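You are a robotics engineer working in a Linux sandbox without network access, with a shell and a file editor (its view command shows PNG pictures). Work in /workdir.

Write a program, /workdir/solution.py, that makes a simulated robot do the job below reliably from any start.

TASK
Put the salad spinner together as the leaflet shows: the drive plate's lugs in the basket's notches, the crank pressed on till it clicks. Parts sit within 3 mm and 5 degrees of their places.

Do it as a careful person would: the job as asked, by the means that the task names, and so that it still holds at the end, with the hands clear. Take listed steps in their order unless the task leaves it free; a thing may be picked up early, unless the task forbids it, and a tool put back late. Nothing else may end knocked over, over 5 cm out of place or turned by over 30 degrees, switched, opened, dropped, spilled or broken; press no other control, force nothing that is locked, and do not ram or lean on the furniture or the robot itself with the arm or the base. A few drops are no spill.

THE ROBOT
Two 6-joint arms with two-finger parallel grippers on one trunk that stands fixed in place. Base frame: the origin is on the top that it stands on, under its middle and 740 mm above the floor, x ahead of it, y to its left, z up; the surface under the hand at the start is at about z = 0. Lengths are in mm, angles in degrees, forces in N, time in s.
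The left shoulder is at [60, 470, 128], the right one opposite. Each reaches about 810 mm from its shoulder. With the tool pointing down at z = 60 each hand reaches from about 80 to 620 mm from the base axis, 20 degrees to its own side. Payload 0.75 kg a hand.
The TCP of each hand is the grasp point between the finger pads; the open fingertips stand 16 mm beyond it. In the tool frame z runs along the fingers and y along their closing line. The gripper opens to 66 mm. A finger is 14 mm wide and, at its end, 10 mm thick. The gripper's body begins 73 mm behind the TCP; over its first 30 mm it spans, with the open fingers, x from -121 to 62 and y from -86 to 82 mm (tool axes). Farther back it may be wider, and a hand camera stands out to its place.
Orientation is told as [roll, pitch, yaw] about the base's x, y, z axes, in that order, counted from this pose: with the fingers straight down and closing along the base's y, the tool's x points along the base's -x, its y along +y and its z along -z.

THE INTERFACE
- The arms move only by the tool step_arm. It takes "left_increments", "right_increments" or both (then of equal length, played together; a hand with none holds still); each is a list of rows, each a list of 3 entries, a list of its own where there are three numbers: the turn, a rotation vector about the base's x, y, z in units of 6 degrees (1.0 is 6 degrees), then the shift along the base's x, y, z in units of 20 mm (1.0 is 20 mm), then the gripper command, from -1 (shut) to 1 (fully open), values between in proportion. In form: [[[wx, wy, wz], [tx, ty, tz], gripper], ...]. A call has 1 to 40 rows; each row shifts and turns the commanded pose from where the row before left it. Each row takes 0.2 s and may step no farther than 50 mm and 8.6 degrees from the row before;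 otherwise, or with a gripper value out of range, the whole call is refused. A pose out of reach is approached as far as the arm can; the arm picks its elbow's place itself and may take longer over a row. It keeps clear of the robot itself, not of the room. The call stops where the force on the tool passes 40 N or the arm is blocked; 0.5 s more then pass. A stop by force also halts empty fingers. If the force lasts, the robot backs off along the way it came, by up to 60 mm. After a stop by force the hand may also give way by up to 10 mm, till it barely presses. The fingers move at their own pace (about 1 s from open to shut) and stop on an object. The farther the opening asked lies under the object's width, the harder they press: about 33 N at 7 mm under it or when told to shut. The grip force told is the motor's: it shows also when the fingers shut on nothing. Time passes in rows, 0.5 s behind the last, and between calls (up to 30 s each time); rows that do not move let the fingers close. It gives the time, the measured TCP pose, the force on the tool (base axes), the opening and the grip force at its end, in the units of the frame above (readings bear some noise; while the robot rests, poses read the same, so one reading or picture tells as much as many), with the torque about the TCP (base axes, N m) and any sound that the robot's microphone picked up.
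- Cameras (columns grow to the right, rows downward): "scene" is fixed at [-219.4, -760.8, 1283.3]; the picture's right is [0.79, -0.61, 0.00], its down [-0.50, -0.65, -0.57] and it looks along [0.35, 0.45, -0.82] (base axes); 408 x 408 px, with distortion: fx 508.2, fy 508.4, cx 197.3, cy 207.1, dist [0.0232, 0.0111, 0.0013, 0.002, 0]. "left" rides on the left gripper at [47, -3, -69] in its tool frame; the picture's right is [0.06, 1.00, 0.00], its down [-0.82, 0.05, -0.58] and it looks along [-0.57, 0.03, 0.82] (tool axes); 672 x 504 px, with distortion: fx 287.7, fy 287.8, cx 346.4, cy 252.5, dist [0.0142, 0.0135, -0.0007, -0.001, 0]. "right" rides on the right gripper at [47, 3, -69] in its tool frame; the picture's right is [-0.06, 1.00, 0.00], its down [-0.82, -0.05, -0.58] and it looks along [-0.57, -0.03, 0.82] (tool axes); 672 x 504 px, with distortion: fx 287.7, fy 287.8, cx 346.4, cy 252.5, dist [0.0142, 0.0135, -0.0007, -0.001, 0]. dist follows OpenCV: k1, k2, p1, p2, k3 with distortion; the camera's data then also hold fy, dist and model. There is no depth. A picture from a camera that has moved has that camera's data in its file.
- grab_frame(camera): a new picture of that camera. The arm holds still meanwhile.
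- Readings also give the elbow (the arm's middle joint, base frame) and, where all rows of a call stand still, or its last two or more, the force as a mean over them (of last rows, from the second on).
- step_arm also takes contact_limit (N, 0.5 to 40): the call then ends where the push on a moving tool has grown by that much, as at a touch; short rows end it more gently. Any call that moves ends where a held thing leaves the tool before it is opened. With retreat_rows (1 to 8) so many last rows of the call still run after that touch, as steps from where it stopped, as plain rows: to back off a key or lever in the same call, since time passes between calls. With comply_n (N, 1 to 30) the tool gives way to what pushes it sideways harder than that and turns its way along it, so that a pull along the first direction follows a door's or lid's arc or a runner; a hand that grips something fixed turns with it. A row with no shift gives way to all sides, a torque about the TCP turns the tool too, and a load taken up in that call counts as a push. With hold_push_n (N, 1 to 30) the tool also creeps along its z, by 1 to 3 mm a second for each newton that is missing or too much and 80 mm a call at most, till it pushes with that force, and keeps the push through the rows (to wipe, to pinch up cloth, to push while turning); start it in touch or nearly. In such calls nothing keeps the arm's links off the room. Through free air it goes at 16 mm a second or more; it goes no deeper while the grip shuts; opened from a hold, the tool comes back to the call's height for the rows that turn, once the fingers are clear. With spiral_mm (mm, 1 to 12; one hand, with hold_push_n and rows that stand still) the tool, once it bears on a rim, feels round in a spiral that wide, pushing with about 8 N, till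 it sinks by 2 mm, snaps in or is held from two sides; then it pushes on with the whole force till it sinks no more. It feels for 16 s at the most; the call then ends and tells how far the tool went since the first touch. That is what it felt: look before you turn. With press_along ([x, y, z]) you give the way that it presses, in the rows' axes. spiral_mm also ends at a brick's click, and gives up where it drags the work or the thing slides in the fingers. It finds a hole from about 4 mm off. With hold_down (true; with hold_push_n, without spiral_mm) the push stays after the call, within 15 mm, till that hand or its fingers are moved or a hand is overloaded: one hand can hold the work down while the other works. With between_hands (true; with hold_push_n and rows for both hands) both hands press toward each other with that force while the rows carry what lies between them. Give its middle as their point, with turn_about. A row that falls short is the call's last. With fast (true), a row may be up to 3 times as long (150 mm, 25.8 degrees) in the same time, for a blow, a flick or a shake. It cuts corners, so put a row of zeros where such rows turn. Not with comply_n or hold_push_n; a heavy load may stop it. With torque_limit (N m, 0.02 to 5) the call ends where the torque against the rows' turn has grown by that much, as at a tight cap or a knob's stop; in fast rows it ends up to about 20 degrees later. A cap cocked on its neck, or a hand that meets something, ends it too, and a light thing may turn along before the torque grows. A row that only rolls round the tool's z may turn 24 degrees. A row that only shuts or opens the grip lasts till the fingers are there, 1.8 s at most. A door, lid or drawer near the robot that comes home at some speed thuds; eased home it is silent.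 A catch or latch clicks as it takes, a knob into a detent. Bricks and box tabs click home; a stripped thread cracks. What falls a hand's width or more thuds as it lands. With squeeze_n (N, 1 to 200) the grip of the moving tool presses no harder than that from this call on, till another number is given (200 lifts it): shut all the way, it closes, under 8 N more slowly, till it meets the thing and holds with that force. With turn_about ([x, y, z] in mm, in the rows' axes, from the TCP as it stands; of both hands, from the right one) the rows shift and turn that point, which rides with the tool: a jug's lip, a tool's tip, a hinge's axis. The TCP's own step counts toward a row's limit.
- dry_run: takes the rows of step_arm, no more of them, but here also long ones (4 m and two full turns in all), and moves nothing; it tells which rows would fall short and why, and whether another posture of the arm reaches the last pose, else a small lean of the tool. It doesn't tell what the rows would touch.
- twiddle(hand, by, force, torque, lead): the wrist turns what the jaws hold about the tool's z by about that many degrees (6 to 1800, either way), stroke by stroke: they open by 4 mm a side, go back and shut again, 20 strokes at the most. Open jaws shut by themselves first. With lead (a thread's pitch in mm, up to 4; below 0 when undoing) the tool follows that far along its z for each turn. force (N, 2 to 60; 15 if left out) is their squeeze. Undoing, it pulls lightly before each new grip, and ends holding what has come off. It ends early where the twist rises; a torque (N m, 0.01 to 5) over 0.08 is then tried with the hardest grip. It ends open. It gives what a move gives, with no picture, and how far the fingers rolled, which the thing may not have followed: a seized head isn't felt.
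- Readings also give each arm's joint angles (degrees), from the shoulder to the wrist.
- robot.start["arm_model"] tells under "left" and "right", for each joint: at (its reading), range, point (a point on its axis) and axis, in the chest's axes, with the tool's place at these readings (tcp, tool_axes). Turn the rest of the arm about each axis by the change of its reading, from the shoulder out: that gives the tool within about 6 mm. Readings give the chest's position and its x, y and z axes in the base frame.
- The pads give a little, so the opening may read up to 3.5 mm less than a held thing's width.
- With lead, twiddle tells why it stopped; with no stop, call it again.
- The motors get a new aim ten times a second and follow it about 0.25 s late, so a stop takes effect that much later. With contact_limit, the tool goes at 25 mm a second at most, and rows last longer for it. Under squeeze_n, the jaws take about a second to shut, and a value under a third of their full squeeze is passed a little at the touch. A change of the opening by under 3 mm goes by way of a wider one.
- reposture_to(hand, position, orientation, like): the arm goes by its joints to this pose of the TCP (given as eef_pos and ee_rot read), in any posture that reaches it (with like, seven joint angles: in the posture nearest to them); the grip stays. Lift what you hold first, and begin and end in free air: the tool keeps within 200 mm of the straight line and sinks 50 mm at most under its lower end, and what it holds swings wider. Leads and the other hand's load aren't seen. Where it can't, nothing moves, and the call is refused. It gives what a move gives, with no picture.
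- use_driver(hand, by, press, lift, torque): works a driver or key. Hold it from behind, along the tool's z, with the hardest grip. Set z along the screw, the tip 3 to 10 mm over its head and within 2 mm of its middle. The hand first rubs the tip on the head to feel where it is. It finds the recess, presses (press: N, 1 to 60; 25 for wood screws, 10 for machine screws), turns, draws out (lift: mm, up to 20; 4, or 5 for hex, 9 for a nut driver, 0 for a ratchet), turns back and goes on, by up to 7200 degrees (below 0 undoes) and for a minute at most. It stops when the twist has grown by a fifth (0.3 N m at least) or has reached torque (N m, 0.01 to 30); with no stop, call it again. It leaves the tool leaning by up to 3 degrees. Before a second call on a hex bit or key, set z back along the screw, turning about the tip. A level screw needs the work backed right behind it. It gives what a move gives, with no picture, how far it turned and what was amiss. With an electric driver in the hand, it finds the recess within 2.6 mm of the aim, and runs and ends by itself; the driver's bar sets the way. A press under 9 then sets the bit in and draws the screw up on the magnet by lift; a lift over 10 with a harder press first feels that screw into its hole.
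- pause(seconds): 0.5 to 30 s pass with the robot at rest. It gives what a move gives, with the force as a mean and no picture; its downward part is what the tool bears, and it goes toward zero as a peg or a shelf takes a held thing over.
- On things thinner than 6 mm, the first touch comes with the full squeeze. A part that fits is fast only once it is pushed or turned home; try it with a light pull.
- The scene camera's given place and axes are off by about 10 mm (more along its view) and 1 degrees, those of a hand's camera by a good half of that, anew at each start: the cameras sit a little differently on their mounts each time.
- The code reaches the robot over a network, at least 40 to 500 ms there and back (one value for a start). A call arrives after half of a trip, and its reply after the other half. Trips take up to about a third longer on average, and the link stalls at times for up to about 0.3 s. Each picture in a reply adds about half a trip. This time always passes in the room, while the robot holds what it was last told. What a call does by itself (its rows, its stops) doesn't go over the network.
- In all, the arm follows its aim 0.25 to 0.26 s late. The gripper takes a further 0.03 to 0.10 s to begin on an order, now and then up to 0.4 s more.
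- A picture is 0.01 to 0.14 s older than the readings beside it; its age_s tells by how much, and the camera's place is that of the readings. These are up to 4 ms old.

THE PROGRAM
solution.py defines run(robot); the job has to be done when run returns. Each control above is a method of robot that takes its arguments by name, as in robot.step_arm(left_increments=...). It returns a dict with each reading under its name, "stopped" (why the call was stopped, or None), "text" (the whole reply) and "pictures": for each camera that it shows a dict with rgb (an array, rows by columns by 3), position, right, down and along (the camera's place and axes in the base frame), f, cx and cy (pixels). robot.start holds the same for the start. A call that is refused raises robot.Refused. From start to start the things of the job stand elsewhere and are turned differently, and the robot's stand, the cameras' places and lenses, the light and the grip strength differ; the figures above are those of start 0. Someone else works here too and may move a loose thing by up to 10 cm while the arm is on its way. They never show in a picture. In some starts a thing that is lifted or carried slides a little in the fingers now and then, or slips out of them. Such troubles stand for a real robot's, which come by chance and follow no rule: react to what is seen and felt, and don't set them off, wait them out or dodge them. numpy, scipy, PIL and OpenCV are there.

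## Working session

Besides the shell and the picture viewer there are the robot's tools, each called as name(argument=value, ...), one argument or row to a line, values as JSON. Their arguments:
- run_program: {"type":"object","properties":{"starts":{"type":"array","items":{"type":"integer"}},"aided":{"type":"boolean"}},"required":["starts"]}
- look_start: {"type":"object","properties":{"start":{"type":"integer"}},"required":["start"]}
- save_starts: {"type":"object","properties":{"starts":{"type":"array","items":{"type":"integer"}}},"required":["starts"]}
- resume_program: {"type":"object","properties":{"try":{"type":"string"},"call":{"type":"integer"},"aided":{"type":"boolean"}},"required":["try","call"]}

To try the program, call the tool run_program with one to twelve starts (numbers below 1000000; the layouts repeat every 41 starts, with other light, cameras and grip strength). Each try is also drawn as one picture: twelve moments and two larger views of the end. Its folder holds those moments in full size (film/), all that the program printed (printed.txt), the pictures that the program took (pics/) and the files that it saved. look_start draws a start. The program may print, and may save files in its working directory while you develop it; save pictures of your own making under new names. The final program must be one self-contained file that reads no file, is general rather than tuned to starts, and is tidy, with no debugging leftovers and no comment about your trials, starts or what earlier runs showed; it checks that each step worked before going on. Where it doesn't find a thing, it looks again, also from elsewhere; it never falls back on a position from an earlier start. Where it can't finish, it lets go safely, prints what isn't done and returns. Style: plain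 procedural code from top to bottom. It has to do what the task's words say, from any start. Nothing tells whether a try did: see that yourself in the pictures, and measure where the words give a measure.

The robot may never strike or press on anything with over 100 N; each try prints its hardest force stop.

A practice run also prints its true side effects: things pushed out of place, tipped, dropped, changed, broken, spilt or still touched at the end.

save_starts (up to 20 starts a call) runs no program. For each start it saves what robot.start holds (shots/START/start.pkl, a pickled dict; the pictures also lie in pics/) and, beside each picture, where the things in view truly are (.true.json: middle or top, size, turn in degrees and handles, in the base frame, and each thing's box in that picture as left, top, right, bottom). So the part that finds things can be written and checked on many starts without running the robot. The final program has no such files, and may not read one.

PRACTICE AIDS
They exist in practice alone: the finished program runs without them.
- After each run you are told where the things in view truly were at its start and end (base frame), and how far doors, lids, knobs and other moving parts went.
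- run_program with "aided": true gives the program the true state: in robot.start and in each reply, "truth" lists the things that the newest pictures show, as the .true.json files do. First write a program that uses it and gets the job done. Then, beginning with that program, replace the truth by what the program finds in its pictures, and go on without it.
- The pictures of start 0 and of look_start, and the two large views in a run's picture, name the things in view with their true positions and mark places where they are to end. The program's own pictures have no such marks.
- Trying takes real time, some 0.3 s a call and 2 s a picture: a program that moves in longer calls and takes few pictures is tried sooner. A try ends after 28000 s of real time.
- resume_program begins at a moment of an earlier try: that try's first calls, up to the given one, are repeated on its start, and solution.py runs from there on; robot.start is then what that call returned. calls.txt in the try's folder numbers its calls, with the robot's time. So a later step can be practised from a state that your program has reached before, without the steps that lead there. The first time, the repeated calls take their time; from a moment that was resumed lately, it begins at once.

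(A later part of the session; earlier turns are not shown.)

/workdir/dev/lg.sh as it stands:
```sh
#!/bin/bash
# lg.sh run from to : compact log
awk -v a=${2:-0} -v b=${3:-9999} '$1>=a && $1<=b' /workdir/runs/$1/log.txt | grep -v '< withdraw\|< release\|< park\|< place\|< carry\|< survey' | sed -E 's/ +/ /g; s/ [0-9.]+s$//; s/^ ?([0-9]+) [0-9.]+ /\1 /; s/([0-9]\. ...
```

```bash
cd /workdir; sed -n 400,720p src/3_act.py; cat dev/log.py
```

```text
    """Whether the topmost fitted part, as last seen, is still down; those under it have then moved with it."""
    if len(fitted) > 1 and not is_down(fitted[-1]):
        print(f'The {fitted.pop()} has left its seat.')
        return False
    top = part_pose(fitted[-1])
    for name in fitted[:-1]:
        pose = part_pose(name)
        if apart(pose, top) > 8:
            restart(name, frame(np.r_[top[:2, 3], pose[2, 3]], pose[:3, :3]), spread([3, 3, 1], 1))
    return True


def is_down(name):
    """Whether a part lies level and as low as on its seat."""
    pose = part_pose(name)
    return abs(pose[2, 3] - seat_pose(name)[2, 3]) < 2.5 and tilt_of(pose) < 2.5


def is_seated(name):
    if name == 'crank':
        return 'crank home' in events
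    if name in missing:
        return False
    pose, seat = part_pose(name), seat_pose(name)
    in_notches = name != 'plate' or abs(wrapped(yaw_of(pose) - yaw_of(seat), 90)) < 5
    return is_down(name) and apart(pose, seat) < 6 and in_notches


def is_on_stack(pose):
    return apart(pose, part_pose('bowl')) < (92 if pose[2, 3] > 40 else 60)


# ---------------------------------------------------------------- handling

def has_moved(name, before, shift, turn):
    now = part_pose(name)
    axes = slice(0 if name == 'crank' else 2, 3)
    return (np.linalg.norm(now[:3, 3] - before[:3, 3]) > shift
            or np.abs(now[:3, axes] - before[:3, axes]).max() > np.radians(turn))


def close_in(robot, name, plan):
    """Bring the open fingers round a part by stages, looking at each whether it still lies as planned."""
    def grasp():
        tool = grasp_pose(name, part_pose(name) @ plan['stance'], plan['heading'], plan['tilt'], plan['side'])
        return raised(tool, 5 * (name == 'basket' and is_on_stack(planned)))

    hand, planned = plan['hand'], part_pose(name)
    reach(robot, hand, backed(grasp(), APPROACH))
    for distance in (30, 0):
        if not glance(robot, hand, [name], [name]):
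            missing.add(name)
        if name in missing or has_moved(name, planned, 20, 12):
            return False
        set_opening(robot, hand, 66 if distance else OPENING[name])
        if not settle(robot, hand, backed(grasp(), distance), 20 if distance else 10, 3 if distance else 1.5):
            failed_grasps.append(grasp())
            return False
    before = part_pose(name)
    glance(robot, hand, [name], [name])
    if name in missing or has_moved(name, before, 8, 12):
        return False
    return np.linalg.norm(grasp()[:3, 3] - tool_pose(hand)[:3, 3]) < 2.5 or settle(robot, hand, grasp(), 6, 1.5)


def way_out(name):
    """The shift that takes a part on the ground out from under the spinner's rim."""
    pose = part_pose(name)
    if is_on_stack(pose) or height_range(name, pose)[1] > 70:
        return np.zeros(3)
    offsets = [((carried(pose, np.array([x, 0, z])) - part_pose('bowl')[:3, 3]) * [1, 1, 0], radius)
               for x, radius, bottom, top in SOLIDS[name] for z in (bottom, top)]
    offset, radius = min(offsets, key=lambda pair: np.linalg.norm(pair[0]) - pair[1])
    return unit(offset) * max(0, RADIUS['lid'] + 10 + radius - np.linalg.norm(offset))


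def pick(robot, name, plan):
    """Grip a part and lift it a little."""
    hand = plan['hand']
    if close_in(robot, name, plan):
        pose = part_pose(name)
        set_opening(robot, hand, 0)
        if max(1.5, WIDTH[name] - 4) < opening[hand] < WIDTH[name] + 4:
            holder[name] = hand
            restart(name, pose, spread(3, 4))
            move(robot, hand, [frame(way_out(name) + 25 * UP) @ tool_pose(hand)], 12)
        else:
            failed_grasps.append(tool_pose(hand))
    if name not in holder:
        withdraw(robot, hand, OPENING[name])
        return False
    glance(robot, hand, [name])
    return True


def withdraw(robot, hand, width):
    """Open the fingers and draw them back off whatever they are at."""
    set_opening(robot, hand, width)
    tool = tool_pose(hand)
    if tool[2, 3] < 200:
        move(robot, hand, [backed(tool, 30), raised(backed(tool, 70), 20)], 15)
    set_opening(robot, hand, 66)


def release(robot, name):
    hand = holder[name]
    move(robot, hand, [tool_pose(hand)])
    if name in holder:
        pose = part_pose(name)
        del holder[name]
        restart(name, pose, spread([2.5, 2.5, 4], 3))
        withdraw(robot, hand, 16 if name == 'basket' else OPENING[name])


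def tool_for(name, plan, goal, heading, turn_step=1e-3):
    """The tool's pose, about at this heading, that holds the part's stance at the goal or whole steps turned from it."""
    grasp = inverse(part_pose(name) @ plan['stance']) @ tool_pose(holder[name])
    turn = turn_step * round((heading - heading_of(goal @ grasp)) / turn_step)
    return goal @ frame(turn=about_z(turn)) @ grasp


def cruising_height(name, start, end):
    """The least height at which a part passes over what stands between two places."""
    way = np.linspace(start[:2], end[:2], 20)
    return max([BOARD + 24] + [
        height_range(other, part_pose(other))[1] + 16 for other in standing()
        if np.linalg.norm(way - part_pose(other)[:2, 3], axis=1).min() < RADIUS[name] + RADIUS[other] + 6])


def carry(robot, name, plan, short=0, height=0):
    """Carry the held part level and low toward its goal; stop so far short of it, and rise there."""
    def outward(point):
        return bearing(point - SHOULDER[hand])

    def tool_at(point, angle):
        return tool_for(name, plan, frame(point), outward(point) + angle)

    hand, start, goal = holder[name], part_pose(name) @ plan['stance'], plan['goal'][:3, 3]
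    place, tool, leans = start[:3, 3], tool_pose(hand), tilt_of(start) > 20
    end = goal + unit((place - goal) * [1, 1, 0]) * min(short, apart(start, plan['goal']))
    low = max(cruising_height(name, place, end), place[2], 50 * leans)
    last = wrapped(plan['last_heading'] - outward(goal))
    first = last if leans else wrapped(heading_of(tool) - outward(place))
    corners = np.array([[*place[:2], low, first], [*end[:2], low, last], [*end[:2], max(low, height), last]])
    path = line(tool, raised(tool, low - place[2]), 22)
    origin = carried(inverse(tool), place)
    for pose in swing(hand, path[-1], tool_at(corners[0, :3], first)):
        path.append(frame(corners[0, :3] - pose[:3, :3] @ origin, pose[:3, :3]))
    for corner, following in zip(corners, corners[1:]):
        count = int(max(np.linalg.norm((following - corner)[:3]) / 22, abs(following[3] - corner[3]) / 5)) + 2
        path += [tool_at(step[:3], step[3]) for step in np.linspace(corner, following, count)[1:]]
    return follow(robot, hand, path) and name in holder


def look_at_load(robot, name):
    """Measure anew how the held part sits in the fingers, as it may have slid."""
    loosen(name, spread([1, .3, 1], [1, 2.5, 1]))
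    return glance(robot, holder[name], [name])


def set_down(robot, name, plan):
    """Take the held part to the plan's spot and leave it there; if the way is barred, where it has got to."""
    hand = holder[name]
    if carry(robot, name, plan):
        look_at_load(robot, name)
        move(robot, hand, [tool_for(name, plan, plan['goal'], plan['last_heading'])], 12)
    elif name in holder:
        pose = part_pose(name)
        room = height_range(name, pose)[0] - cruising_height(name, pose[:3, 3], pose[:3, 3]) + 18
        move(robot, hand, [raised(tool_pose(hand), -max(room, 0))], 12)
    if name in holder:
        release(robot, name)


def put_back(robot, name, plan):
    """Set the held part down on the nearest free spot, after it could not be fitted."""
    def cost(other):
        tool = tool_for(name, other, other['goal'], other['last_heading'])
        return apart(here, other['goal']) / 100 + pose_cost(hand, tool, [name], [arm_now(OTHER[hand])])

    hand, here = holder[name], part_pose(name)
    angle = wrapped(plan['last_heading'] - bearing(plan['goal'][:3, 3] - SHOULDER[hand]))
    spots = free_spots(name) or [frame(first_places()[PARTS.index(name)])]
    plans = [dict(plan, goal=spot, last_heading=bearing(spot[:3, 3] - SHOULDER[hand]) + share * angle)
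             for spot in spots for share in (0, 1)]
    set_down(robot, name, min(plans, key=cost))


def over_seat(name, plan, height):
    return tool_for(name, plan, raised(seat_pose(name), height), plan['last_heading'], 90 if name == 'plate' else 1e-3)


def seat_holds(robot, name, plan):
    """Whether the watching camera still finds the seat where it was planned, as far as it is in view."""
    glance(robot, OTHER[plan['hand']], [name, BELOW[name]], [BELOW[name]])
    return (fitted[-1] == BELOW[name] and BELOW[name] not in missing and stack_stands()
            and apart(seat_pose(name), plan['goal']) < 35)


def align(robot, name, plan, height, tolerance):
    """Hold the part level over its seat, as both cameras see it."""
    hand = plan['hand']
    for turn in range(6):
        allowed = tolerance * (1 + turn / 3)
        if not settle(robot, hand, over_seat(name, plan, height), 25 if height == HOVER[name] else 15, allowed * .8):
            return False
        if name not in holder:
            return False
        seen = look_at_load(robot, name)
        if height == HOVER[name] or name == 'crank':
            if not seat_holds(robot, name, plan):
                return False
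        seen |= glance(robot, OTHER[hand], [name])
        twist = difference(over_seat(name, plan, height), tool_pose(hand))[3:]
        if seen and apart(part_pose(name), seat_pose(name)) < allowed and np.linalg.norm(twist) < 1.5 + turn / 3:
            return True
    return False


def press(robot, plan):
    """Press the crank down its shaft till it clicks; give up where it stands on the shaft's end."""
    events.discard('click')
    for height in (8, -4, -10, -16, -22):
        finished = move(robot, plan['hand'], [over_seat('crank', plan, height)], 4, pressing=True)
        if 'click' in events:
            events.add('crank home')
            return True
        if 'crank' not in holder or not finished:
            break
        if height < 0 and part_pose('crank')[2, 3] > seat_pose('crank')[2, 3] + 11:
            break
    return False


def lower(robot, name, plan):
    """Ease a part from over its seat down onto it."""
    if name == 'lid':
        settle(robot, plan['hand'], over_seat(name, plan, 16), 6, 2.5)
    if name in holder:
        move(robot, plan['hand'], [over_seat(name, plan, LET_GO[name])], 4, pressing=True)


def place(robot, name, plan):
    """Bring the held part over its seat and put it on; False where that could not be done."""
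    if not carry(robot, name, plan, RADIUS[name] + 110, plan['goal'][2, 3] + HOVER[name]):
        return False
    look_at_load(robot, name)
    for _ in range(3):
        if not (name in holder and seat_holds(robot, name, plan) and align(robot, name, plan, HOVER[name], 3)):
            break
        if not align(robot, name, plan, ENTRY[name], 1.1):
            continue
        if name != 'crank':
            lower(robot, name, plan)
            return True
        if press(robot, plan):
            return True
    return False


# ----------------------------------------------------------------- the job

def attempt(robot, name):
    """Take one go at a part: fit it, or set it down where it can be fitted from. False if nothing can be done."""
    if name in missing and not is_seated(name) and not locate(robot, name):
        return False
    if is_seated(name):
        fitted.append(name)
        fallen.discard(name)
        print(f'The {name} is in place.')
        return True
    if not is_on_stack(part_pose(name)):
        if BELOW[name] in missing and not locate(robot, BELOW[name]):
            return False
        if not stack_stands():
            return True
    plan = plan_for(name)
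    if plan['cost'] > HOPELESS:
        print(f'The {name} lies where no hand can take it.')
        return False
    if not plan.get('to_seat'):
        park(robot, OTHER[plan['hand']])
        if pick(robot, name, plan):
            set_down(robot, name, plan)
    elif watch(robot, name, plan) and pick(robot, name, plan):
        placed = place(robot, name, plan)
        if name in holder and placed:
            release(robot, name)
        elif name in holder:
            put_back(robot, name, plan)
    else:
        return True
    if name in missing:
        withdraw(robot, plan['hand'], 66)
    elif not glance(robot, OTHER[plan['hand']], [name]) | glance(robot, plan['hand'], [name]):
        missing.add(name)
    return True


def run(robot):
    take_readings(robot.start)
    for hand in HANDS:
        lag[hand], grip_order[hand] = np.zeros(6), 1.
        calibrate_camera(hand, robot.start['pictures'][hand])
    for hand in HANDS:
        view = develop(hand, robot.start['pictures'][hand])
        for name in PARTS:
            recognise(view, name, name in missing)
    survey(robot)
    for name in PARTS:
        if name in missing:
            locate(robot, name)
    if 'bowl' not in missing:
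        layout.extend(first_places())
        for _ in range(40):
            if len(fitted) == len(PARTS) or not attempt(robot, PARTS[len(fitted)]):
                break
    for hand in HANDS:
        park(robot, hand)
    if len(fitted) < len(PARTS):
        print('Not done:', ', '.join(PARTS[len(fitted):]))


# ======================================================= development logging
import pickle as _pk, time as _time, traceback as _tb
np.set_printoptions(precision=1, suppress=True, linewidth=200)
_L = dict(n=0, depth=0, clock=0, truth={}, calls=[], fits=[], f=None)


def _log(*a):
    if _L['f'] is None:
        _L['f'] = open('log.txt', 'w')
    print('%3d %6.1f ' % (_L['n'], _L['clock']) + '  ' * _L['depth'] + ' '.join(str(x) for x in a), file=_L['f'], flush=True)


def _p(P):
    return '(%.1f %.1f %.1f y%.1f t%.1f)' % (*P[:3, 3], yaw_of(P), tilt_of(P))


def _t(name):
    t = _L['truth'].get(name)
    if not t:
        return ''
    c = np.array(t['centre'][:2])
    if name == 'crank':
        c = c - 27.5 * about_z(t['yaw'] + 90)[:2, 0]
    return 'TRUE(%.0f %.0f %.0f y%.0f t%.0f)' % (*c, t['foot_top_z'][0], t['yaw'], t['tilt'])


class _Robot:
    def __init__(s, r):
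        s.r, s.start, s.Refused = r, r.start, r.Refused
        s.note(r.start)
        _L['calls'].append(('start', {}, s.slim(r.start)))

    def provoke(s, k, kw):
        if 'queue' not in s.__dict__:
            rng = np.random.default_rng(int(abs(s.start['left_eef_pos'][0] * 1000 + s.start['right_eef_pos'][1] * 10)))
            s.queue = [(n, (rng.uniform(.4, .95), 999) if rng.random() < _RISE else (.8, rng.uniform(_NEAR, _FAR))) for n in _DROPS]
        s.drops = dict(s.queue[::-1])
        for n, h in holder.items():
            if k == 'step_arm' and n in s.drops and h + '_increments' in kw and _L.get('placing'):
                rows, P, seat = kw[h + '_increments'], part_pose(n)[:3, 3].copy(), seat_pose(n)[:3, 3]
                for i, row in enumerate(rows):
                    P += 20 * np.array(row[1])
                    if P[2] > s.drops[n][0] * (seat[2] + HOVER[n]) and np.linalg.norm((P - seat)[:2]) < s.drops[n][1]:
                        _log('dropping', n, 'at', P - seat * [1, 1, 0])
                        s.queue.remove((n, s.drops[n]))
                        return {h + '_increments': rows[:i + 1]}, n
        return kw, None

    def slim(s, rep):
        rep = dict(rep)
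        rep['pictures'] = {k: {a: b for a, b in v.items() if a != 'rgb'} for k, v in (rep.get('pictures') or {}).items()}
        return rep

    def note(s, rep):
        _L['clock'] = rep.get('clock', _L['clock'])
        for t in rep.get('truth') or []:
            if isinstance(t, dict) and 'grater' not in t['name']:
                _L['truth'][t['name'].split()[-1]] = t

    def __getattr__(s, k):
        def call(**kw):
            try:
                kw, drop = s.provoke(k, kw)
                rep = getattr(s.r, k)(**kw)
                if drop:
                    _log('PROVOKED DROP', drop)
                    key = next(iter(kw))
                    s.r.step_arm(**{key: [[[0, 0, 0], [0, 0, 0], min(1, (WIDTH[drop] + 14) / 33 - 1)]]})
                    rep = s.r.step_arm(**{key: [[[0, 0, 0], [0, 0, 0], -1]]})
                    rep['stopped'] = 'the held thing left the tool'
            except Exception as e:
                _log('REFUSED', k, e)
                raise
            _L['n'] += 1
            s.note(rep)
            _L['calls'].append((k, kw, s.slim(rep)))
            if k == 'step_arm':
                h = 'left' if 'left_increments' in kw else 'right'
                _log('.', h, len(kw[h + '_increments']), np.array(rep[h + '_eef_pos']), 'F', np.array(rep[h + '_wrist_force']), 'gap', rep[h + '_finger_gap'],
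                     ('HEARD %s' % rep['heard']) if rep.get('heard') else '', ('STOPPED %s' % rep['stopped']) if rep['stopped'] else '',
                     [x for x in rep if 'reach' in x or 'short' in x] or '')
            return rep
        return call


def _wrap(name, show=lambda *a, **k: '', after=lambda r, *a, **k: ''):
    f = globals()[name]

    def g(*a, **k):
        if show(*a, **k):
            _log(name, show(*a, **k))
        _L['depth'] += 1
        t0 = _time.process_time()
        try:
            r = f(*a, **k)
        finally:
            _L['depth'] -= 1
        x = after(r, *a, **k)
        if x:
            _log('<', name, x, 'cpu %.1f' % (_time.process_time() - t0))
        return r
    globals()[name] = g


def _strs(*a, **k):
    return ' '.join(str(x) for x in a if isinstance(x, (str, int, float)))


for _n in 'survey locate watch pick place release carry align attempt park set_down put_back press lower'.split():
    if _n in globals():
        _wrap(_n, _strs, lambda r, *a, **k: 'None' if r is None else str(r))
def _plan(r):
    return 'PLAN ' + ' '.join('%s=%s' % (x, round(float(y), 1) if not isinstance(y, str) else y) for x, y in r.items() if np.isscalar(y)) + (' goal ' + _p(r['goal']) if 'goal' in r else '')
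_wrap('close_in', lambda *a: '', lambda r, *a: str(r))
_wrap('plan_for', lambda *a: '', lambda r, *a: _plan(r) + ' stance %.0f' % (tilt_of(r['stance']) if 'stance' in r else -1))
_wrap('is_seated', lambda n: '', lambda r, n: n not in missing and '%s %s ' % (r, n) + _p(part_pose(n)) + ' seat ' + _p(seat_pose(n)) + ' ' + _t(n) + ' below ' + _t(BELOW[n]))
_place = place


def place(*a):
    _L['placing'] = 1
    try:
        return _place(*a)
    finally:
        _L['placing'] = 0


_track, _detect, _recognise, _fuse = track, detect, recognise, fuse


def track(view, name, guess, doubt):
    fit = _track(view, name, guess, doubt)
    if not _L.get('in'):
        _L['last'] = 'track %.2f/%d' % (quality(fit), fit['sought'])
        _L['fits'].append((_L['n'], view['hand'], name, guess, fit['pose'], quality(fit)))
    return fit


def detect(view, name):
    _L['in'] = 1
    fit = _detect(view, name)
    _L['in'] = 0
    if fit is not None:
        _L['last'] += ' detect %.2f/%d' % (quality(fit), fit['sought'])
        _L['fits'].append((_L['n'], view['hand'], name, None, fit['pose'], quality(fit)))
    return fit


def fuse(hand, name, seen, noise):
    if name not in missing:
        e, sl = expected(hand, name)
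        m = difference(seen, e)
        d = difference(camera_pose(hand) @ seen, camera_pose(hand) @ e)
        _L['last'] += ' miss %s chi %.0f' % (d, m @ np.linalg.solve(sl @ covariance @ sl.T + noise, m))
    _fuse(hand, name, seen, noise)


def recognise(view, name, *a, **k):
    _L['last'] = ''
    t0 = _time.process_time()
    r = _recognise(view, name, *a, **k)
    if r or _L['last']:
        _log('SEE' if r else 'not', view['hand'], name, _L['last'], _p(part_pose(name)) if r else '', _t(name), '%.1fs' % (_time.process_time() - t0))
    return r


_run = run


def run(robot):
    try:
        _run(_Robot(robot))
    except Exception:
        _log(_tb.format_exc())
        print('CRASH', ' | '.join(x.strip() for x in _tb.format_exc().splitlines()[-4:]))
    finally:
        for h in HANDS:
            _log(h, 'errors', state[SLOT[h]])
        for n in anchor:
            _log('END', n, _p(part_pose(n)), _t(n))
        _log('cpu', _time.process_time())
        _pk.dump((_L['calls'], _L['fits'], mount, told_mount), open('calls.pkl', 'wb'))
```

run_program(
  starts=[2],
  aided=true,
)

```text
start 2: the program ran to its end; ended at 571 s after 332 calls; force stops 1, the hardest at 49 N; side effects: none; picture: runs/024_start2/film.png
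truly, at the start (base frame, mm): spinner bowl middle [302.0, 27.0, 43.0], turned -86.0 degrees; spinner basket middle [335.0, 242.0, 52.0], turned 4.0 degrees; drive plate middle [306.0, -170.0, 31.0], turned -94.0 degrees; spinner lid middle [296.0, -452.0, 29.0], turned -175.0 degrees; spinner crank middle [294.0, 423.0, 27.0], turned 48.0 degrees; cream cutting board middle [307.0, 287.0, 4.0], turned -90.0 degrees; blue cutting board middle [310.0, -295.0, 4.0], turned -90.0 degrees; salad spinner leaflet middle [560.0, 63.0, 133.0], turned -87.0 degrees
truly, at the end (base frame, mm): spinner bowl middle [301.0, 27.0, 43.0], turned -88.0 degrees; spinner basket middle [301.0, 26.0, 51.0], turned 3.0 degrees; spinner lid middle [301.0, 26.0, 99.0], turned -156.0 degrees; spinner crank middle [327.0, 34.0, 140.0], turned -72.0 degrees; blue cutting board middle [310.0, -295.0, 4.0], turned -90.0 degrees; cream cutting board middle [307.0, 287.0, 4.0], turned -90.0 degrees; grater housing middle [370.0, -610.0, 76.0], turned -90.0 degrees; grater crank middle [256.0, -595.0, 12.0], turned 162.0 degrees
The basket is in place.
The plate is in place.
The lid is in place.
The crank has slipped out of the fingers.
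The lid has left its seat.
The lid is in place.
The crank has slipped out of the fingers.
The crank is in place.
```

```bash
cd /workdir; python3 dev/chk.py 024; dev/lg.sh 024_start2 120 340 | grep -v '^[0-9]* \. ' | cut -c1-210 | head -190
```

```text
024_start2 OK off [1, 1, 1, 1] | b 1 p 1 l 1 l 2 c 2 | attempts 19 locate 2 alignF 2 closeF 2 watchF 1 down 4 stop 3 reach 0 chi>15 4 
120 SEE left crank track 0.81/76 miss [ 0.6 -0.9 -1.4 -1.4 0.1 0.2] chi 2 (310.2 406.1 9.7 y137.6 t0.9) TRUE(314 405 8 y48 t0)
124 SEE left crank track 0.72/69 miss [ 0.6 -0.8 -1.3 -0.9 -0.1 0.1] chi 1 (310.4 406.0 9.4 y137.6 t0.8) TRUE(314 405 8 y48 t0)
124 < close_in True cpu 0.5
127 SEE left crank track 0.81/55 miss [-0.2 -1.9 -0.9 -0.5 -0.1 -1. ] chi 1 (311.5 404.9 33.5 y136.8 t1.1) TRUE(315 404 33 y46 t0)
127 < pick True cpu 0.6
127 place crank
127 carry crank 177.1 154.9
129 SEE left crank track 0.76/56 miss [ 0.2 -0.2 -0.4 -0.1 0. -0.2] chi 0 (306.9 204.7 149.5 y152.4 t1.4) TRUE(310 203 149 y62 t2)
130 SEE right crank track 0.76/82 miss [ 0.8 1.9 -1.5 -0.2 0.3 -1.7] chi 1 (307.1 204.6 149.0 y152.2 t1.6) TRUE(310 203 149 y62 t2)
130 SEE right lid track 0.93/259 miss [ 0.4 0.6 -0.7 -0.1 -0. -0.1] chi 1 (301.7 27.5 76.7 y19.1 t0.4) TRUE(303 27 78 y-154 t0)
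130 align crank 35.0 3
130 dropping crank at [ 2.2 87.6 140.9]
130 PROVOKED DROP crank
131 < align False cpu 0.0
133 < attempt True cpu 2.3
133 attempt crank
133 locate crank
135 SEE left crank detect 0.73/96 (255.9 175.5 18.7 y-83.7 t105.1) TRUE(263 125 -3 y40 t101)
137 SEE left crank track 0.81/91 miss [ 1.5 -1.8 -0.9 0.6 2.1 -0.7] chi 3 (256.6 175.2 19.8 y-85.1 t103.9) TRUE(263 125 -3 y40 t101)
137 < locate True cpu 3.1
137 < is_seated False crank (256.6 175.2 19.8 y-85.1 t103.9) seat (301.3 27.6 120.2 y19.1 t0.0) TRUE(263 125 -3 y40 t101) below TRUE(303 26 78 y-154 t0) cpu 0.0
137 < plan_for PLAN cost=24.7 hand=left tilt=22.0 side=0.0 heading=-80.0 last_heading=0.0 goal (300.1 307.2 4.0 y0.0 t0.0) stance 90 cpu 9.9
137 park right
138 pick crank
140 SEE left crank track 0.81/100 miss [0.5 2.5 4.3 1.9 0.1 0.4] chi 6 (257.3 176.3 22.9 y-86.1 t103.8) TRUE(263 125 -3 y40 t101)
142 SEE left crank track 0.79/97 miss [0.1 0.9 0.1 0.5 2.6 0.2] chi 4 (257.4 176.7 23.2 y-86.6 t103.1) TRUE(263 125 -3 y40 t101)
145 SEE left crank track 0.75/92 miss [-0.1 0.6 0.4 0.3 2.1 0.1] chi 3 (257.4 176.9 23.5 y-86.8 t102.6) TRUE(263 125 -3 y40 t101)
145 < close_in True cpu 0.3
148 SEE left crank track 0.71/53 miss [-2.9 -3. 1.8 -0.3 -3.6 -0.5] chi 3 (249.3 188.3 47.8 y-87.2 t105.6) TRUE(255 135 20 y37 t102)
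148 < pick True cpu 0.6
148 set_down crank
148 carry crank
150 SEE left crank track 0.74/53 miss [-0.6 -0.1 0.3 0.4 0.3 -0.1] chi 0 (299.3 319.6 48.5 y1.0 t91.7) TRUE(307 315 35 y-122 t89)
151 release crank
155 < set_down None cpu 0.1
156 not right crank track 0.00/0 TRUE(318 319 8 y-146 t90)
157 SEE left crank track 0.81/98 miss [ 1.2 -1.1 -3.3 -2.6 0.6 -0.5] chi 1 (304.4 315.8 18.7 y-0.7 t87.3) TRUE(318 319 8 y-146 t90)
157 < attempt True cpu 13.9
157 attempt crank
157 < is_seated False crank (304.4 315.8 18.7 y-0.7 t87.3) seat (301.4 27.5 120.3 y19.1 t0.0) TRUE(318 319 8 y-146 t90) below TRUE(303 26 78 y-154 t0) cpu 0.0
157 < plan_for PLAN cost=17.5 hand=left tilt=38.0 side=0.0 heading=269.3 last_heading=269.3 goal (304.3 314.9 9.0 y-0.7 t0.0) stance 18 cpu 9.9
157 park right
158 pick crank
160 SEE left crank track 0.71/100 miss [-0.4 3. -1.5 -1.7 -0. 0.1] chi 5 (304.1 316.6 19.3 y-0.8 t86.7) TRUE(318 319 8 y-146 t90)
162 < close_in False cpu 0.4
165 < pick False cpu 0.4
166 not right crank track 0.00/0 TRUE(318 319 8 y-146 t90)
167 SEE left crank track 0.75/97 miss [ 0.1 1.2 -2.6 -0.3 2.6 0.9] chi 3 (304.2 316.8 18.8 y-1.0 t86.6) TRUE(318 319 8 y-146 t90)
167 < attempt True cpu 10.5
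167 attempt crank
167 < is_seated False crank (304.2 316.8 18.8 y-1.0 t86.6) seat (301.5 27.5 120.4 y19.1 t0.0) TRUE(318 319 8 y-146 t90) below TRUE(302 18 73 y-154 t4) cpu 0.0
167 < plan_for PLAN cost=20.8 hand=left tilt=14.0 side=0.0 heading=-0.4 last_heading=330.0 goal (300.4 307.1 4.0 y0.0 t0.0) stance 90 cpu 10.4
167 park right
168 pick crank
170 SEE left crank track 0.83/102 miss [ 1. -1. -3. -0.5 -1.1 -0.3] chi 3 (304.3 316.5 18.4 y-0.9 t86.4) TRUE(318 319 8 y-146 t90)
172 SEE left crank track 0.85/99 miss [-0. 0.1 0.7 2.1 -0.9 -0.1] chi 3 (304.3 316.6 18.7 y-0.7 t86.9) TRUE(318 319 8 y-146 t90)
175 SEE left crank track 0.81/97 miss [-0.7 0.3 1.9 4.4 -1.2 -0.1] chi 17 (304.2 316.5 19.6 y-0.5 t87.8) TRUE(318 319 8 y-146 t90)
175 < close_in True cpu 0.5
178 SEE left crank track 0.75/57 miss [ 0.2 -1.9 0.6 1.8 -0.4 0.4] chi 1 (303.8 313.8 43.6 y-0.2 t89.3) TRUE(307 303 30 y-111 t86)
178 < pick True cpu 0.6
178 set_down crank
178 carry crank
180 SEE left crank track 0.71/51 miss [ 0.1 -0.3 -1.5 -4.7 3.5 -0.8] chi 10 (307.7 319.4 46.2 y-31.2 t86.0) TRUE(306 310 33 y-139 t86)
181 release crank
185 < set_down None cpu 0.3
186 not right crank track 0.00/0 TRUE(321 314 8 y-176 t90)
187 SEE left crank track 0.82/100 miss [ 0. 0.7 -2. -0.9 0.7 -0.3] chi 0 (308.0 318.4 19.0 y-31.0 t89.1) TRUE(321 314 8 y-176 t90)
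187 < attempt True cpu 11.4
187 attempt crank
187 < is_seated False crank (308.0 318.4 19.0 y-31.0 t89.1) seat (301.6 27.4 120.4 y19.1 t0.0) TRUE(321 314 8 y-176 t90) below TRUE(302 18 73 y-154 t4) cpu 0.0
187 < plan_for PLAN cost=12.5 hand=left tilt=38.0 side=0.0 heading=239.0 last_heading=239.0 goal (307.6 317.7 9.0 y-31.0 t0.0) stance 18 cpu 0.1
187 park right
188 pick crank
190 SEE left crank track 0.76/100 miss [ 0.4 1.2 -0.4 -1.7 1.7 0.5] chi 3 (308.1 318.6 19.6 y-31.1 t88.2) TRUE(321 314 8 y-176 t90)
192 SEE left crank track 0.83/75 miss [-0.1 0.6 -0.3 -1.6 -1.6 -0.7] chi 3 (308.1 318.7 19.7 y-30.6 t88.0) TRUE(321 314 8 y-176 t90)
195 SEE left crank track 0.66/70 miss [-0.1 0.3 1.3 1.6 -0.7 0.2] chi 2 (308.1 318.8 20.0 y-30.6 t88.5) TRUE(321 314 8 y-176 t90)
195 < close_in True cpu 0.7
198 SEE left crank track 0.67/64 miss [-0.6 -0.5 1.5 11.3 5.8 2.3] chi 10 (307.5 320.3 45.0 y-39.3 t94.9) TRUE(342 308 31 y137 t90)
198 < pick True cpu 1.2
198 set_down crank
198 carry crank
200 SEE left crank track 0.71/60 miss [ -2.3 -4.4 -1.1 -10.7 -2. 13.4] chi 59 (310.2 314.7 50.1 y-23.6 t11.2) TRUE(312 315 48 y-118 t13)
201 release crank
205 < set_down None cpu 0.3
206 not right crank track 0.00/0 TRUE(316 324 8 y-122 t0)
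207 SEE left crank track 0.77/98 miss [ 4.8 4.6 -3.8 -15.5 9.9 -6.7] chi 43 (312.7 322.5 7.9 y-32.6 t2.2) TRUE(316 324 8 y-122 t0)
207 < attempt True cpu 1.9
207 attempt crank
207 < is_seated False crank (312.7 322.5 7.9 y-32.6 t2.2) seat (301.5 27.3 120.5 y19.1 t0.0) TRUE(316 324 8 y-122 t0) below TRUE(302 18 73 y-154 t4) cpu 0.0
207 < plan_for PLAN cost=0.0 hand=left tilt=14.0 side=0.0 heading=-32.6 last_heading=334.1 to_seat=1.0 goal (301.5 27.3 120.5 y19.1 t0.0) stance 0 cpu 1.2
207 watch crank
209 SEE right lid track 0.92/261 miss [-0.3 -5.8 2.9 4. 0.7 -0.2] chi 219 (301.6 21.4 79.9 y18.9 t4.0) TRUE(302 18 73 y-154 t4)
209 < watch False cpu 0.2
209 < attempt True cpu 1.4
209 attempt lid
209 < is_seated False lid (301.6 21.4 79.9 y18.9 t4.0) seat (300.8 26.7 77.6 y4.3 t0.0) TRUE(302 18 73 y-154 t4) below TRUE(303 19 86 y-87 t3) cpu 0.0
209 < plan_for PLAN cost=7.0 hand=left tilt=14.0 side=0.0 heading=273.9 last_heading=270.0 goal (127.2 126.9 6.0 y0.0 t0.0) stance 0 cpu 5.3
209 park right
210 pick lid
212 SEE left lid track 0.94/235 miss [ -1. -1.6 0.5 0.1 0.7 -10.7] chi 2 (301.1 20.5 80.2 y18.4 t4.0) TRUE(302 18 73 y-154 t4)
214 SEE left lid track 0.90/183 miss [-0.4 -0.1 0.5 0. 0.4 -6.2] chi 1 (300.9 20.5 80.5 y18.3 t4.1) TRUE(302 18 73 y-154 t4)
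216 SEE left lid track 0.85/174 miss [ 0.2 -0. -0.1 -0. 0.2 -4. ] chi 0 (301.0 20.5 80.5 y18.3 t4.1) TRUE(302 18 73 y-154 t4)
216 < close_in True cpu 0.4
219 SEE left lid track 0.86/141 miss [-0.2 -0.8 0.1 0. -0. 0.7] chi 0 (300.5 21.0 102.4 y18.5 t4.6) TRUE(302 19 94 y-154 t5)
219 < pick True cpu 0.5
219 set_down lid
219 carry lid
221 SEE left lid track 0.86/143 miss [-0.1 0. 0. 0.1 -0.1 -2.2] chi 0 (129.3 124.5 158.4 y14.8 t0.8) TRUE(131 124 160 y-158 t0)
222 release lid
225 < set_down None cpu 0.1
226 not right lid track 0.00/0 TRUE(128 131 0 y-158 t3)
227 SEE left lid track 0.92/211 miss [ 2.9 1.3 -6.9 1. -3.2 -0.9] chi 5 (127.7 131.3 2.0 y14.4 t3.0) TRUE(128 131 0 y-158 t3)
227 < attempt True cpu 6.2
227 attempt lid
227 < is_seated False lid (127.7 131.3 2.0 y14.4 t3.0) seat (300.8 26.7 77.7 y4.3 t0.0) TRUE(128 131 0 y-158 t3) below TRUE(301 25 90 y-87 t0) cpu 0.0
227 < plan_for PLAN cost=0.0 hand=left tilt=14.0 side=0.0 heading=269.4 last_heading=274.3 to_seat=1.0 goal (300.8 26.7 77.7 y4.3 t0.0) stance 0 cpu 1.3
227 watch lid
229 SEE right plate track 0.90/113 miss [-1.8 -1.4 0.1 -0. -0.1 -1.1] chi 14 (300.8 26.6 90.3 y4.1 t0.3) TRUE(301 25 90 y-87 t0)
229 < watch True cpu 0.2
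229 pick lid
231 SEE left lid track 0.93/228 miss [ 0.3 0. -0.2 0.1 -0.1 -1.3] chi 0 (127.8 131.2 1.9 y14.4 t3.0) TRUE(128 131 0 y-158 t3)
233 SEE left lid track 0.92/185 miss [-0. 0.6 0.2 0.1 0. -3.3] chi 1 (127.8 131.5 2.0 y14.4 t3.0) TRUE(128 131 0 y-158 t3)
235 SEE left lid track 0.87/173 miss [-0. 0. 0.3 0. -0. -1.8] chi 0 (127.8 131.5 2.2 y14.4 t3.0) TRUE(128 131 0 y-158 t3)
235 < close_in True cpu 0.3
238 SEE left lid track 0.88/145 miss [-0.7 -0.9 0.3 0.2 -0. -1.5] chi 0 (126.5 133.5 24.6 y13.8 t3.3) TRUE(127 133 22 y-159 t3)
238 < pick True cpu 0.4
238 place lid
238 carry lid 201 147.7
240 SEE left lid track 0.86/145 miss [ 0. 0. -0. -0. 0. -1.1] chi 0 (131.3 130.0 147.2 y2.3 t0.5) TRUE(134 130 147 y-170 t1)
241 SEE right lid track 0.79/137 miss [ 0.2 1.3 0.9 -0.1 -0. -1.8] chi 2 (131.5 130.2 147.8 y2.3 t0.4) TRUE(134 130 147 y-170 t1)
241 SEE right plate track 0.90/113 miss [-0.5 -0.6 1. -0.1 -0.3 -0.8] chi 7 (300.7 26.5 90.3 y3.9 t0.4) TRUE(301 25 90 y-87 t0)
241 align lid 70.0 3
243 SEE left lid track 0.88/144 miss [ 0. -0.2 -0.2 0.2 0.1 -2.1] chi 0 (299.9 25.7 144.0 y19.0 t0.3) TRUE(302 25 144 y-156 t0)
244 SEE right lid track 0.85/218 miss [ 1.7 1.9 0.2 -0.1 -0.2 -0.2] chi 3 (300.8 26.1 144.8 y19.0 t0.4) TRUE(303 25 144 y-156 t0)
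244 SEE right plate track 0.67/39 miss [-0.7 -0.7 -0. -0.8 0.3 -0.6] chi 3 (300.6 26.5 90.2 y3.9 t0.4) TRUE(301 25 90 y-87 t0)
245 SEE right lid track 0.84/217 miss [ 0.9 1.4 -0.5 -0.1 -0. -0.4] chi 2 (301.0 26.2 144.8 y19.0 t0.4) TRUE(303 25 144 y-156 t0)
245 < align True cpu 0.5
245 align lid 42.0 1.1
249 SEE left lid track 0.88/144 miss [-0. -0.1 -0.2 0. 0.1 -1.8] chi 0 (301.0 27.0 116.9 y19.2 t0.2) TRUE(303 27 115 y-155 t1)
250 SEE right lid track 0.86/217 miss [ 0.6 1.3 -0.7 -0.2 -0. 0.1] chi 2 (301.1 27.2 116.8 y19.3 t0.1) TRUE(302 27 115 y-155 t1)
250 < align True cpu 0.2
250 lower lid
252 < lower None cpu 0.0
252 release lid
256 SEE right lid track 0.88/272 miss [ 1.2 2.3 -1. 0.5 -0.5 -0.3] chi 1 (300.7 27.3 77.6 y18.6 t0.7) TRUE(301 26 78 y-156 t0)
257 SEE left lid track 0.92/211 miss [-1.1 -1.1 -0.4 0.1 0.1 -2.4] chi 2 (300.4 26.8 77.8 y18.6 t0.7) TRUE(301 26 78 y-156 t0)
257 < attempt True cpu 3.2
257 attempt lid
257 < is_seated True lid (300.4 26.8 77.8 y18.6 t0.7) seat (300.4 26.4 77.7 y3.9 t0.0) TRUE(301 26 78 y-156 t0) below TRUE(301 26 90 y-87 t0) cpu 0.0
257 < attempt True cpu 0.0
257 attempt crank
257 < is_seated False crank (313.0 322.7 7.8 y-32.6 t2.2) seat (299.8 26.8 121.3 y18.6 t0.0) TRUE(316 324 8 y-122 t0) below TRUE(301 26 78 y-156 t0) cpu 0.0
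257 < plan_for PLAN cost=0.0 hand=left tilt=14.0 side=0.0 heading=-32.6 last_heading=333.6 to_seat=1.0 goal (299.8 26.8 121.3 y18.6 t0.0) stance 0 cpu 1.2
257 watch crank
259 SEE right lid track 0.89/264 miss [ 0.1 0.3 -0.7 -0.1 0. 0.2] chi 0 (300.5 26.8 77.7 y18.6 t0.7) TRUE(301 26 78 y-156 t0)
259 < watch True cpu 0.1
259 pick crank
261 SEE left crank track 0.65/85 miss [ 1.7 2.3 0.1 -1.4 0. 0.1] chi 4 (314.2 324.6 9.4 y-32.6 t1.7) TRUE(316 324 8 y-122 t0)
263 SEE left crank track 0.11/85 detect 0.76/64 (315.4 362.4 7.8 y-3.3 t2.1) TRUE(317 361 8 y-94 t0)
263 < close_in False cpu 2.9
266 < pick False cpu 2.9
266 < attempt True cpu 4.2
266 attempt crank
266 < is_seated False crank (315.4 362.4 7.8 y-3.3 t2.1) seat (299.9 26.9 121.2 y18.6 t0.0) TRUE(317 361 8 y-94 t0) below TRUE(301 26 78 y-156 t0) cpu 0.0
266 < plan_for PLAN cost=0.1 hand=left tilt=14.0 side=0.0 heading=-3.3 last_heading=333.6 to_seat=1.0 goal (299.9 26.9 121.2 y18.6 t0.0) stance 0 cpu 1.1
266 watch crank
268 SEE right lid track 0.94/265 miss [ 0.3 0.6 -0.3 0. 0. 0.1] chi 0 (300.5 26.9 77.6 y18.6 t0.7) TRUE(301 26 78 y-156 t0)
268 < watch True cpu 0.1
268 pick crank
270 SEE left crank track 0.71/84 miss [ 0. -0.6 0.8 -0.4 0. -0.1] chi 0 (315.4 362.2 8.1 y-3.3 t2.1) TRUE(317 361 8 y-94 t0)
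272 SEE left crank track 0.70/82 miss [-0.3 -0.2 0.4 -0.3 0.3 -0.2] chi 0 (315.3 362.1 8.2 y-3.4 t1.9) TRUE(317 361 8 y-94 t0)
275 SEE left crank track 0.78/81 miss [-0.4 -0.1 0.3 -0.2 0.5 -0.1] chi 0 (315.2 362.1 8.3 y-3.4 t1.7) TRUE(317 361 8 y-94 t0)
275 < close_in True cpu 0.7
278 SEE left crank track 0.83/65 miss [ 0.1 0.2 0.6 -0.1 0.5 -0.4] chi 0 (316.2 362.4 33.8 y-3.8 t1.4) TRUE(319 362 33 y-94 t0)
278 < pick True cpu 0.8
278 place crank
278 carry crank 177.1 156.2
280 SEE left crank track 0.66/65 miss [ 0. -0. -0. 0. 0.2 -0.1] chi 0 (308.8 200.9 151.8 y-13.3 t0.7) TRUE(312 200 150 y-103 t2)
281 SEE right crank track 0.77/81 miss [ 1.3 3.2 -0.3 0.1 0.4 1.8] chi 1 (308.9 200.9 152.3 y-13.2 t0.6) TRUE(312 200 150 y-103 t2)
281 SEE right lid track 0.93/264 miss [-0.1 0.3 -0.1 0.1 0. 0. ] chi 0 (300.5 26.9 77.5 y18.6 t0.7) TRUE(301 26 78 y-156 t0)
281 align crank 35.0 3
281 dropping crank at [ 8.8 148.3 142.9]
281 PROVOKED DROP crank
282 < align False cpu 0.0
284 < attempt True cpu 2.6
284 attempt crank
284 locate crank
286 SEE left crank detect 0.74/90 (274.6 200.0 5.7 y23.3 t1.8) TRUE(276 200 8 y-67 t0)
288 SEE left crank track 0.80/95 miss [-0. 0.5 2. -0.6 0.3 -0.4] chi 0 (274.6 200.3 7.1 y23.1 t1.9) TRUE(276 200 8 y-67 t0)
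288 < locate True cpu 2.8
```

```bash
cd /workdir; dev/lg.sh 024_start2 157 167 | cut -c1-230; ls runs/024_start2 runs/024_start2/film | head -40; grep -n "STOPPED" runs/024_start2/log.txt | cut -c1-250
```

```text
157 SEE left crank track 0.81/98 miss [ 1.2 -1.1 -3.3 -2.6 0.6 -0.5] chi 1 (304.4 315.8 18.7 y-0.7 t87.3) TRUE(318 319 8 y-146 t90)
157 < attempt True cpu 13.9
157 attempt crank
157 < is_seated False crank (304.4 315.8 18.7 y-0.7 t87.3) seat (301.4 27.5 120.3 y19.1 t0.0) TRUE(318 319 8 y-146 t90) below TRUE(303 26 78 y-154 t0) cpu 0.0
157 < plan_for PLAN cost=17.5 hand=left tilt=38.0 side=0.0 heading=269.3 last_heading=269.3 goal (304.3 314.9 9.0 y-0.7 t0.0) stance 18 cpu 9.9
157 park right
158 . right 5 [ 290.4 -399.8 267. ] F [9. 3.2 5.5] gap 65.9 
158 pick crank
159 . left 29 [307.9 240. 103.4] F [ 2.2 -1.9 5.9] gap 66.0 
160 SEE left crank track 0.71/100 miss [-0.4 3. -1.5 -1.7 -0. 0.1] chi 5 (304.1 316.6 19.3 y-0.8 t86.7) TRUE(318 319 8 y-146 t90)
161 . left 6 [311.8 267.3 67.9] F [ 3.4 -3.1 33. ] gap 66.0 
162 . left 3 [312. 269.4 69.9] F [-2.9 2.2 5.9] gap 66.0 STOPPED stopped in row 3 (left hand): the force on the tool passed its limit at 49 N (the readings are from after the stop); the commanded pose is now the measured one 
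162 < close_in False cpu 0.4
163 . left 1 [312.1 269. 70.1] F [-2.1 3. 4.4] gap 40.1 
164 . left 9 [311.1 235.7 145.5] F [ 0.6 0.7 -7.8] gap 40.1 
165 . left 1 [311. 235.1 146.2] F [ 0. 0.5 -7. ] gap 65.9 
165 < pick False cpu 0.4
166 not right crank track 0.00/0 TRUE(318 319 8 y-146 t90)
167 SEE left crank track 0.75/97 miss [ 0.1 1.2 -2.6 -0.3 2.6 0.9] chi 3 (304.2 316.8 18.8 y-1.0 t86.6) TRUE(318 319 8 y-146 t90)
167 < attempt True cpu 10.5
167 attempt crank
167 < is_seated False crank (304.2 316.8 18.8 y-1.0 t86.6) seat (301.5 27.5 120.4 y19.1 t0.0) TRUE(318 319 8 y-146 t90) below TRUE(302 18 73 y-154 t4) cpu 0.0
167 < plan_for PLAN cost=20.8 hand=left tilt=14.0 side=0.0 heading=-0.4 last_heading=330.0 goal (300.4 307.1 4.0 y0.0 t0.0) stance 90 cpu 10.4
167 park right
runs/024_start2:
calls.pkl
calls.txt
film
film.png
log.txt
pics
printed.txt
solution.py

runs/024_start2/film:
00_0s.png
01_36s.png
02_61s.png
03_87s.png
04_109s.png
05_143s.png
06_182s.png
07_238s.png
08_312s.png
09_390s.png
10_482s.png
11_571s.png
259:131  208.4       . left 4 [305.  113.6 178.1] F [-1.5  4.1  0. ] gap 0.2  STOPPED the held thing left the tool 
316:162  288.0       . left 3 [312.  269.4  69.9] F [-2.9  2.2  5.9] gap 66.0  STOPPED stopped in row 3 (left hand): the force on the tool passed its limit at 49 N (the readings are from after the stop); the commanded pose is now the measured one 
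540:282  499.1       . left 1 [309.9 173.1 179.1] F [-3.9  5.5 -2.3] gap 0.3  STOPPED the held thing left the tool 
```

View /workdir/runs/024_start2/film.png

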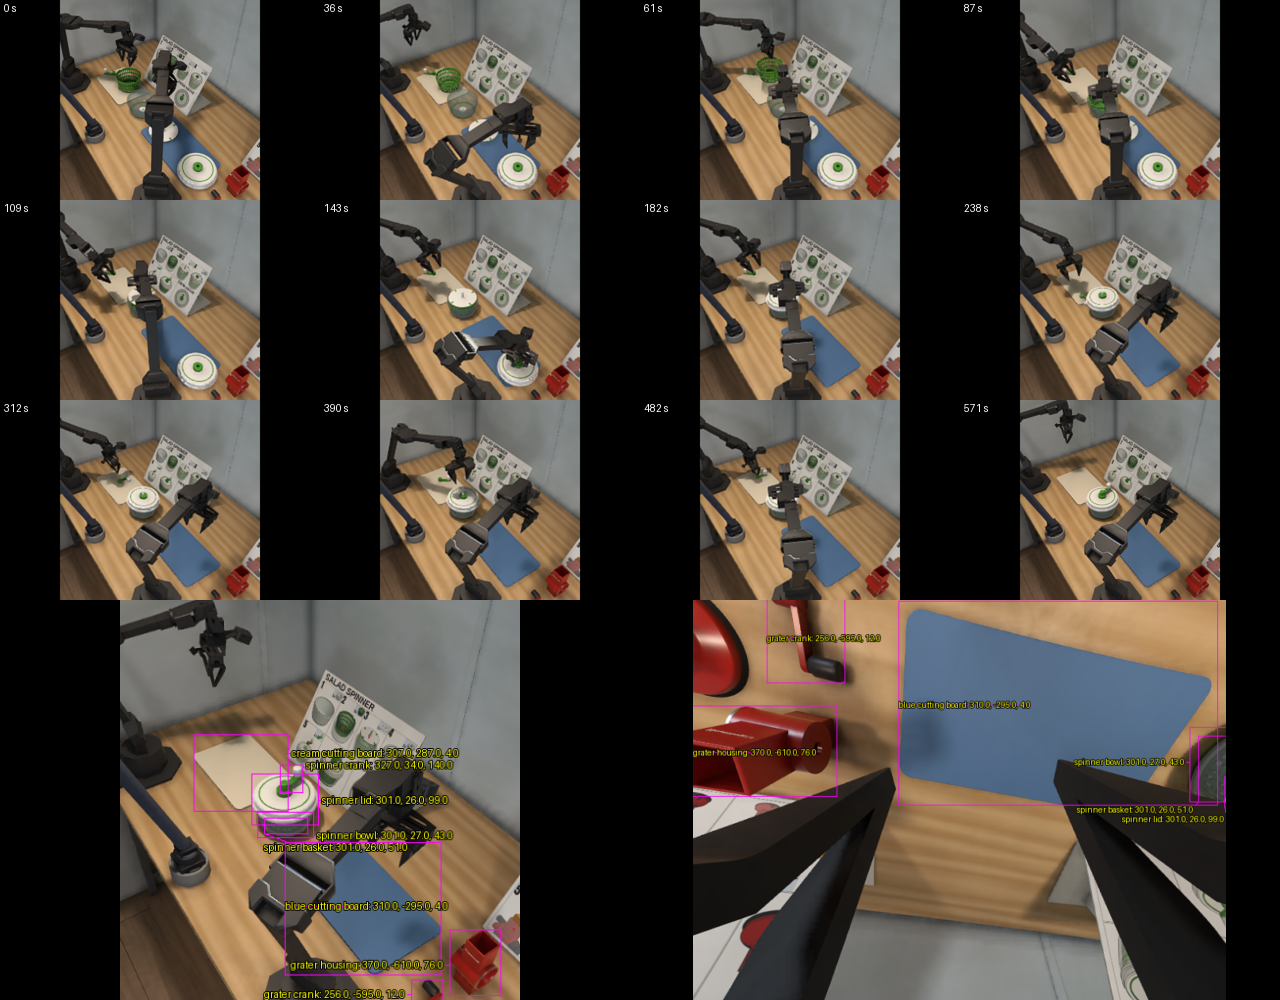

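```bash
cd /workdir; cat dev/t_plan.py; cat dev/t_fall.py
```

```text
import sys,json,glob,time; sys.path.insert(0,'dev')
from rl import *
import sol as S
from sol import *
_,_,m,tm,_=load('022_start13'); S.mount.update(m)
for st in map(int,sys.argv[1:]):
    T={}
    for f in glob.glob(f'shots/{st}/**/*.true.json',recursive=True):
        j=json.load(open(f)); 
        for t in (j if isinstance(j,list) else j.get('things',j.get('truth',[]))):
            if isinstance(t,dict) and 'grater' not in t['name']: T[t['name'].split()[-1]]=t
    anchor.clear(); layout.clear(); fitted[:]=['bowl']; missing.clear(); opening.update(left=66,right=66)
    if not all(n in T for n in PARTS): print(st,'lacks',[n for n in PARTS if n not in T]); continue
    for n in PARTS:
        t=T[n]; c=np.array(t['centre'][:2]); yaw=t['yaw']+90
        if n=='crank': c=c-27.5*about_z(yaw)[:2,0]
        anchor[n]=frame(np.r_[c,max(0,t['foot_top_z'][0])],about_z(yaw))
    layout.extend(first_places()); out=[]; t0=time.process_time()
    for n in PARTS[1:]:
        a,b=grasp_costs(n,part_pose(n),90),grasp_costs(n,seat_pose(n),HOVER[n])
        p=plan_carry(n,a,b,n!='plate')
        out.append('%s %s t%d c%.1f'%(n[:2],p['hand'][0],p['tilt'],p['cost']))
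        anchor[n]=seat_pose(n); fitted.append(n)
    print(st,' | '.join(out),'%.0fs'%(time.process_time()-t0),flush=True)
import sys,json,glob,time; sys.path.insert(0,'dev')
from rl import *
import sol as S
from sol import *
_,_,m,tm,_=load('022_start13'); S.mount.update(m)
rng=np.random.default_rng(int(sys.argv[1]))
for k in range(int(sys.argv[2])):
    b=np.array([rng.uniform(240,340),rng.choice([-38,10,10,60,110]),0])
    anchor.clear(); layout.clear(); fitted[:]=PARTS[:4]; missing.clear(); opening.update(left=66,right=66)
    for n in PARTS[:4]: anchor[n]=frame(b+seat_height(n)*UP)
    layout.extend([b,b+[-30,220,0],b+[-20,-200,0],b+[0,-440,0],b+[0,420,0]])
    while True:
        a,r=rng.uniform(-120,200),rng.uniform(85,260)
        P=frame(b+about_z(a)@[r,0,12],about_z(rng.uniform(0,360))@rotation([rng.choice([90,-90]),0,0]))
        pts=carried(P,np.array([[0,0,0],[0,0,21],[55,0,0],[55,0,38.]]))-b
        if np.hypot(pts[:,0],pts[:,1]).min()>82 and pts[:,0].max()<190 and np.hypot(*P[:2,3])>110: break
    anchor['crank']=P; t0=time.process_time(); p=plan_for('crank')
    print('rel',P[:2,3]-b[:2],'r %.0f'%r,'cost %.0f'%p['cost'],p.get('hand'),'tilt',p.get('tilt'),'stance %.0f'%tilt_of(p['stance']),'head %.0f -> %.0f'%(wrapped(p['heading']),wrapped(p['last_heading'])),'goal',p['goal'][:3,3]-b,'%.0fs'%(time.process_time()-t0),flush=True)
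```

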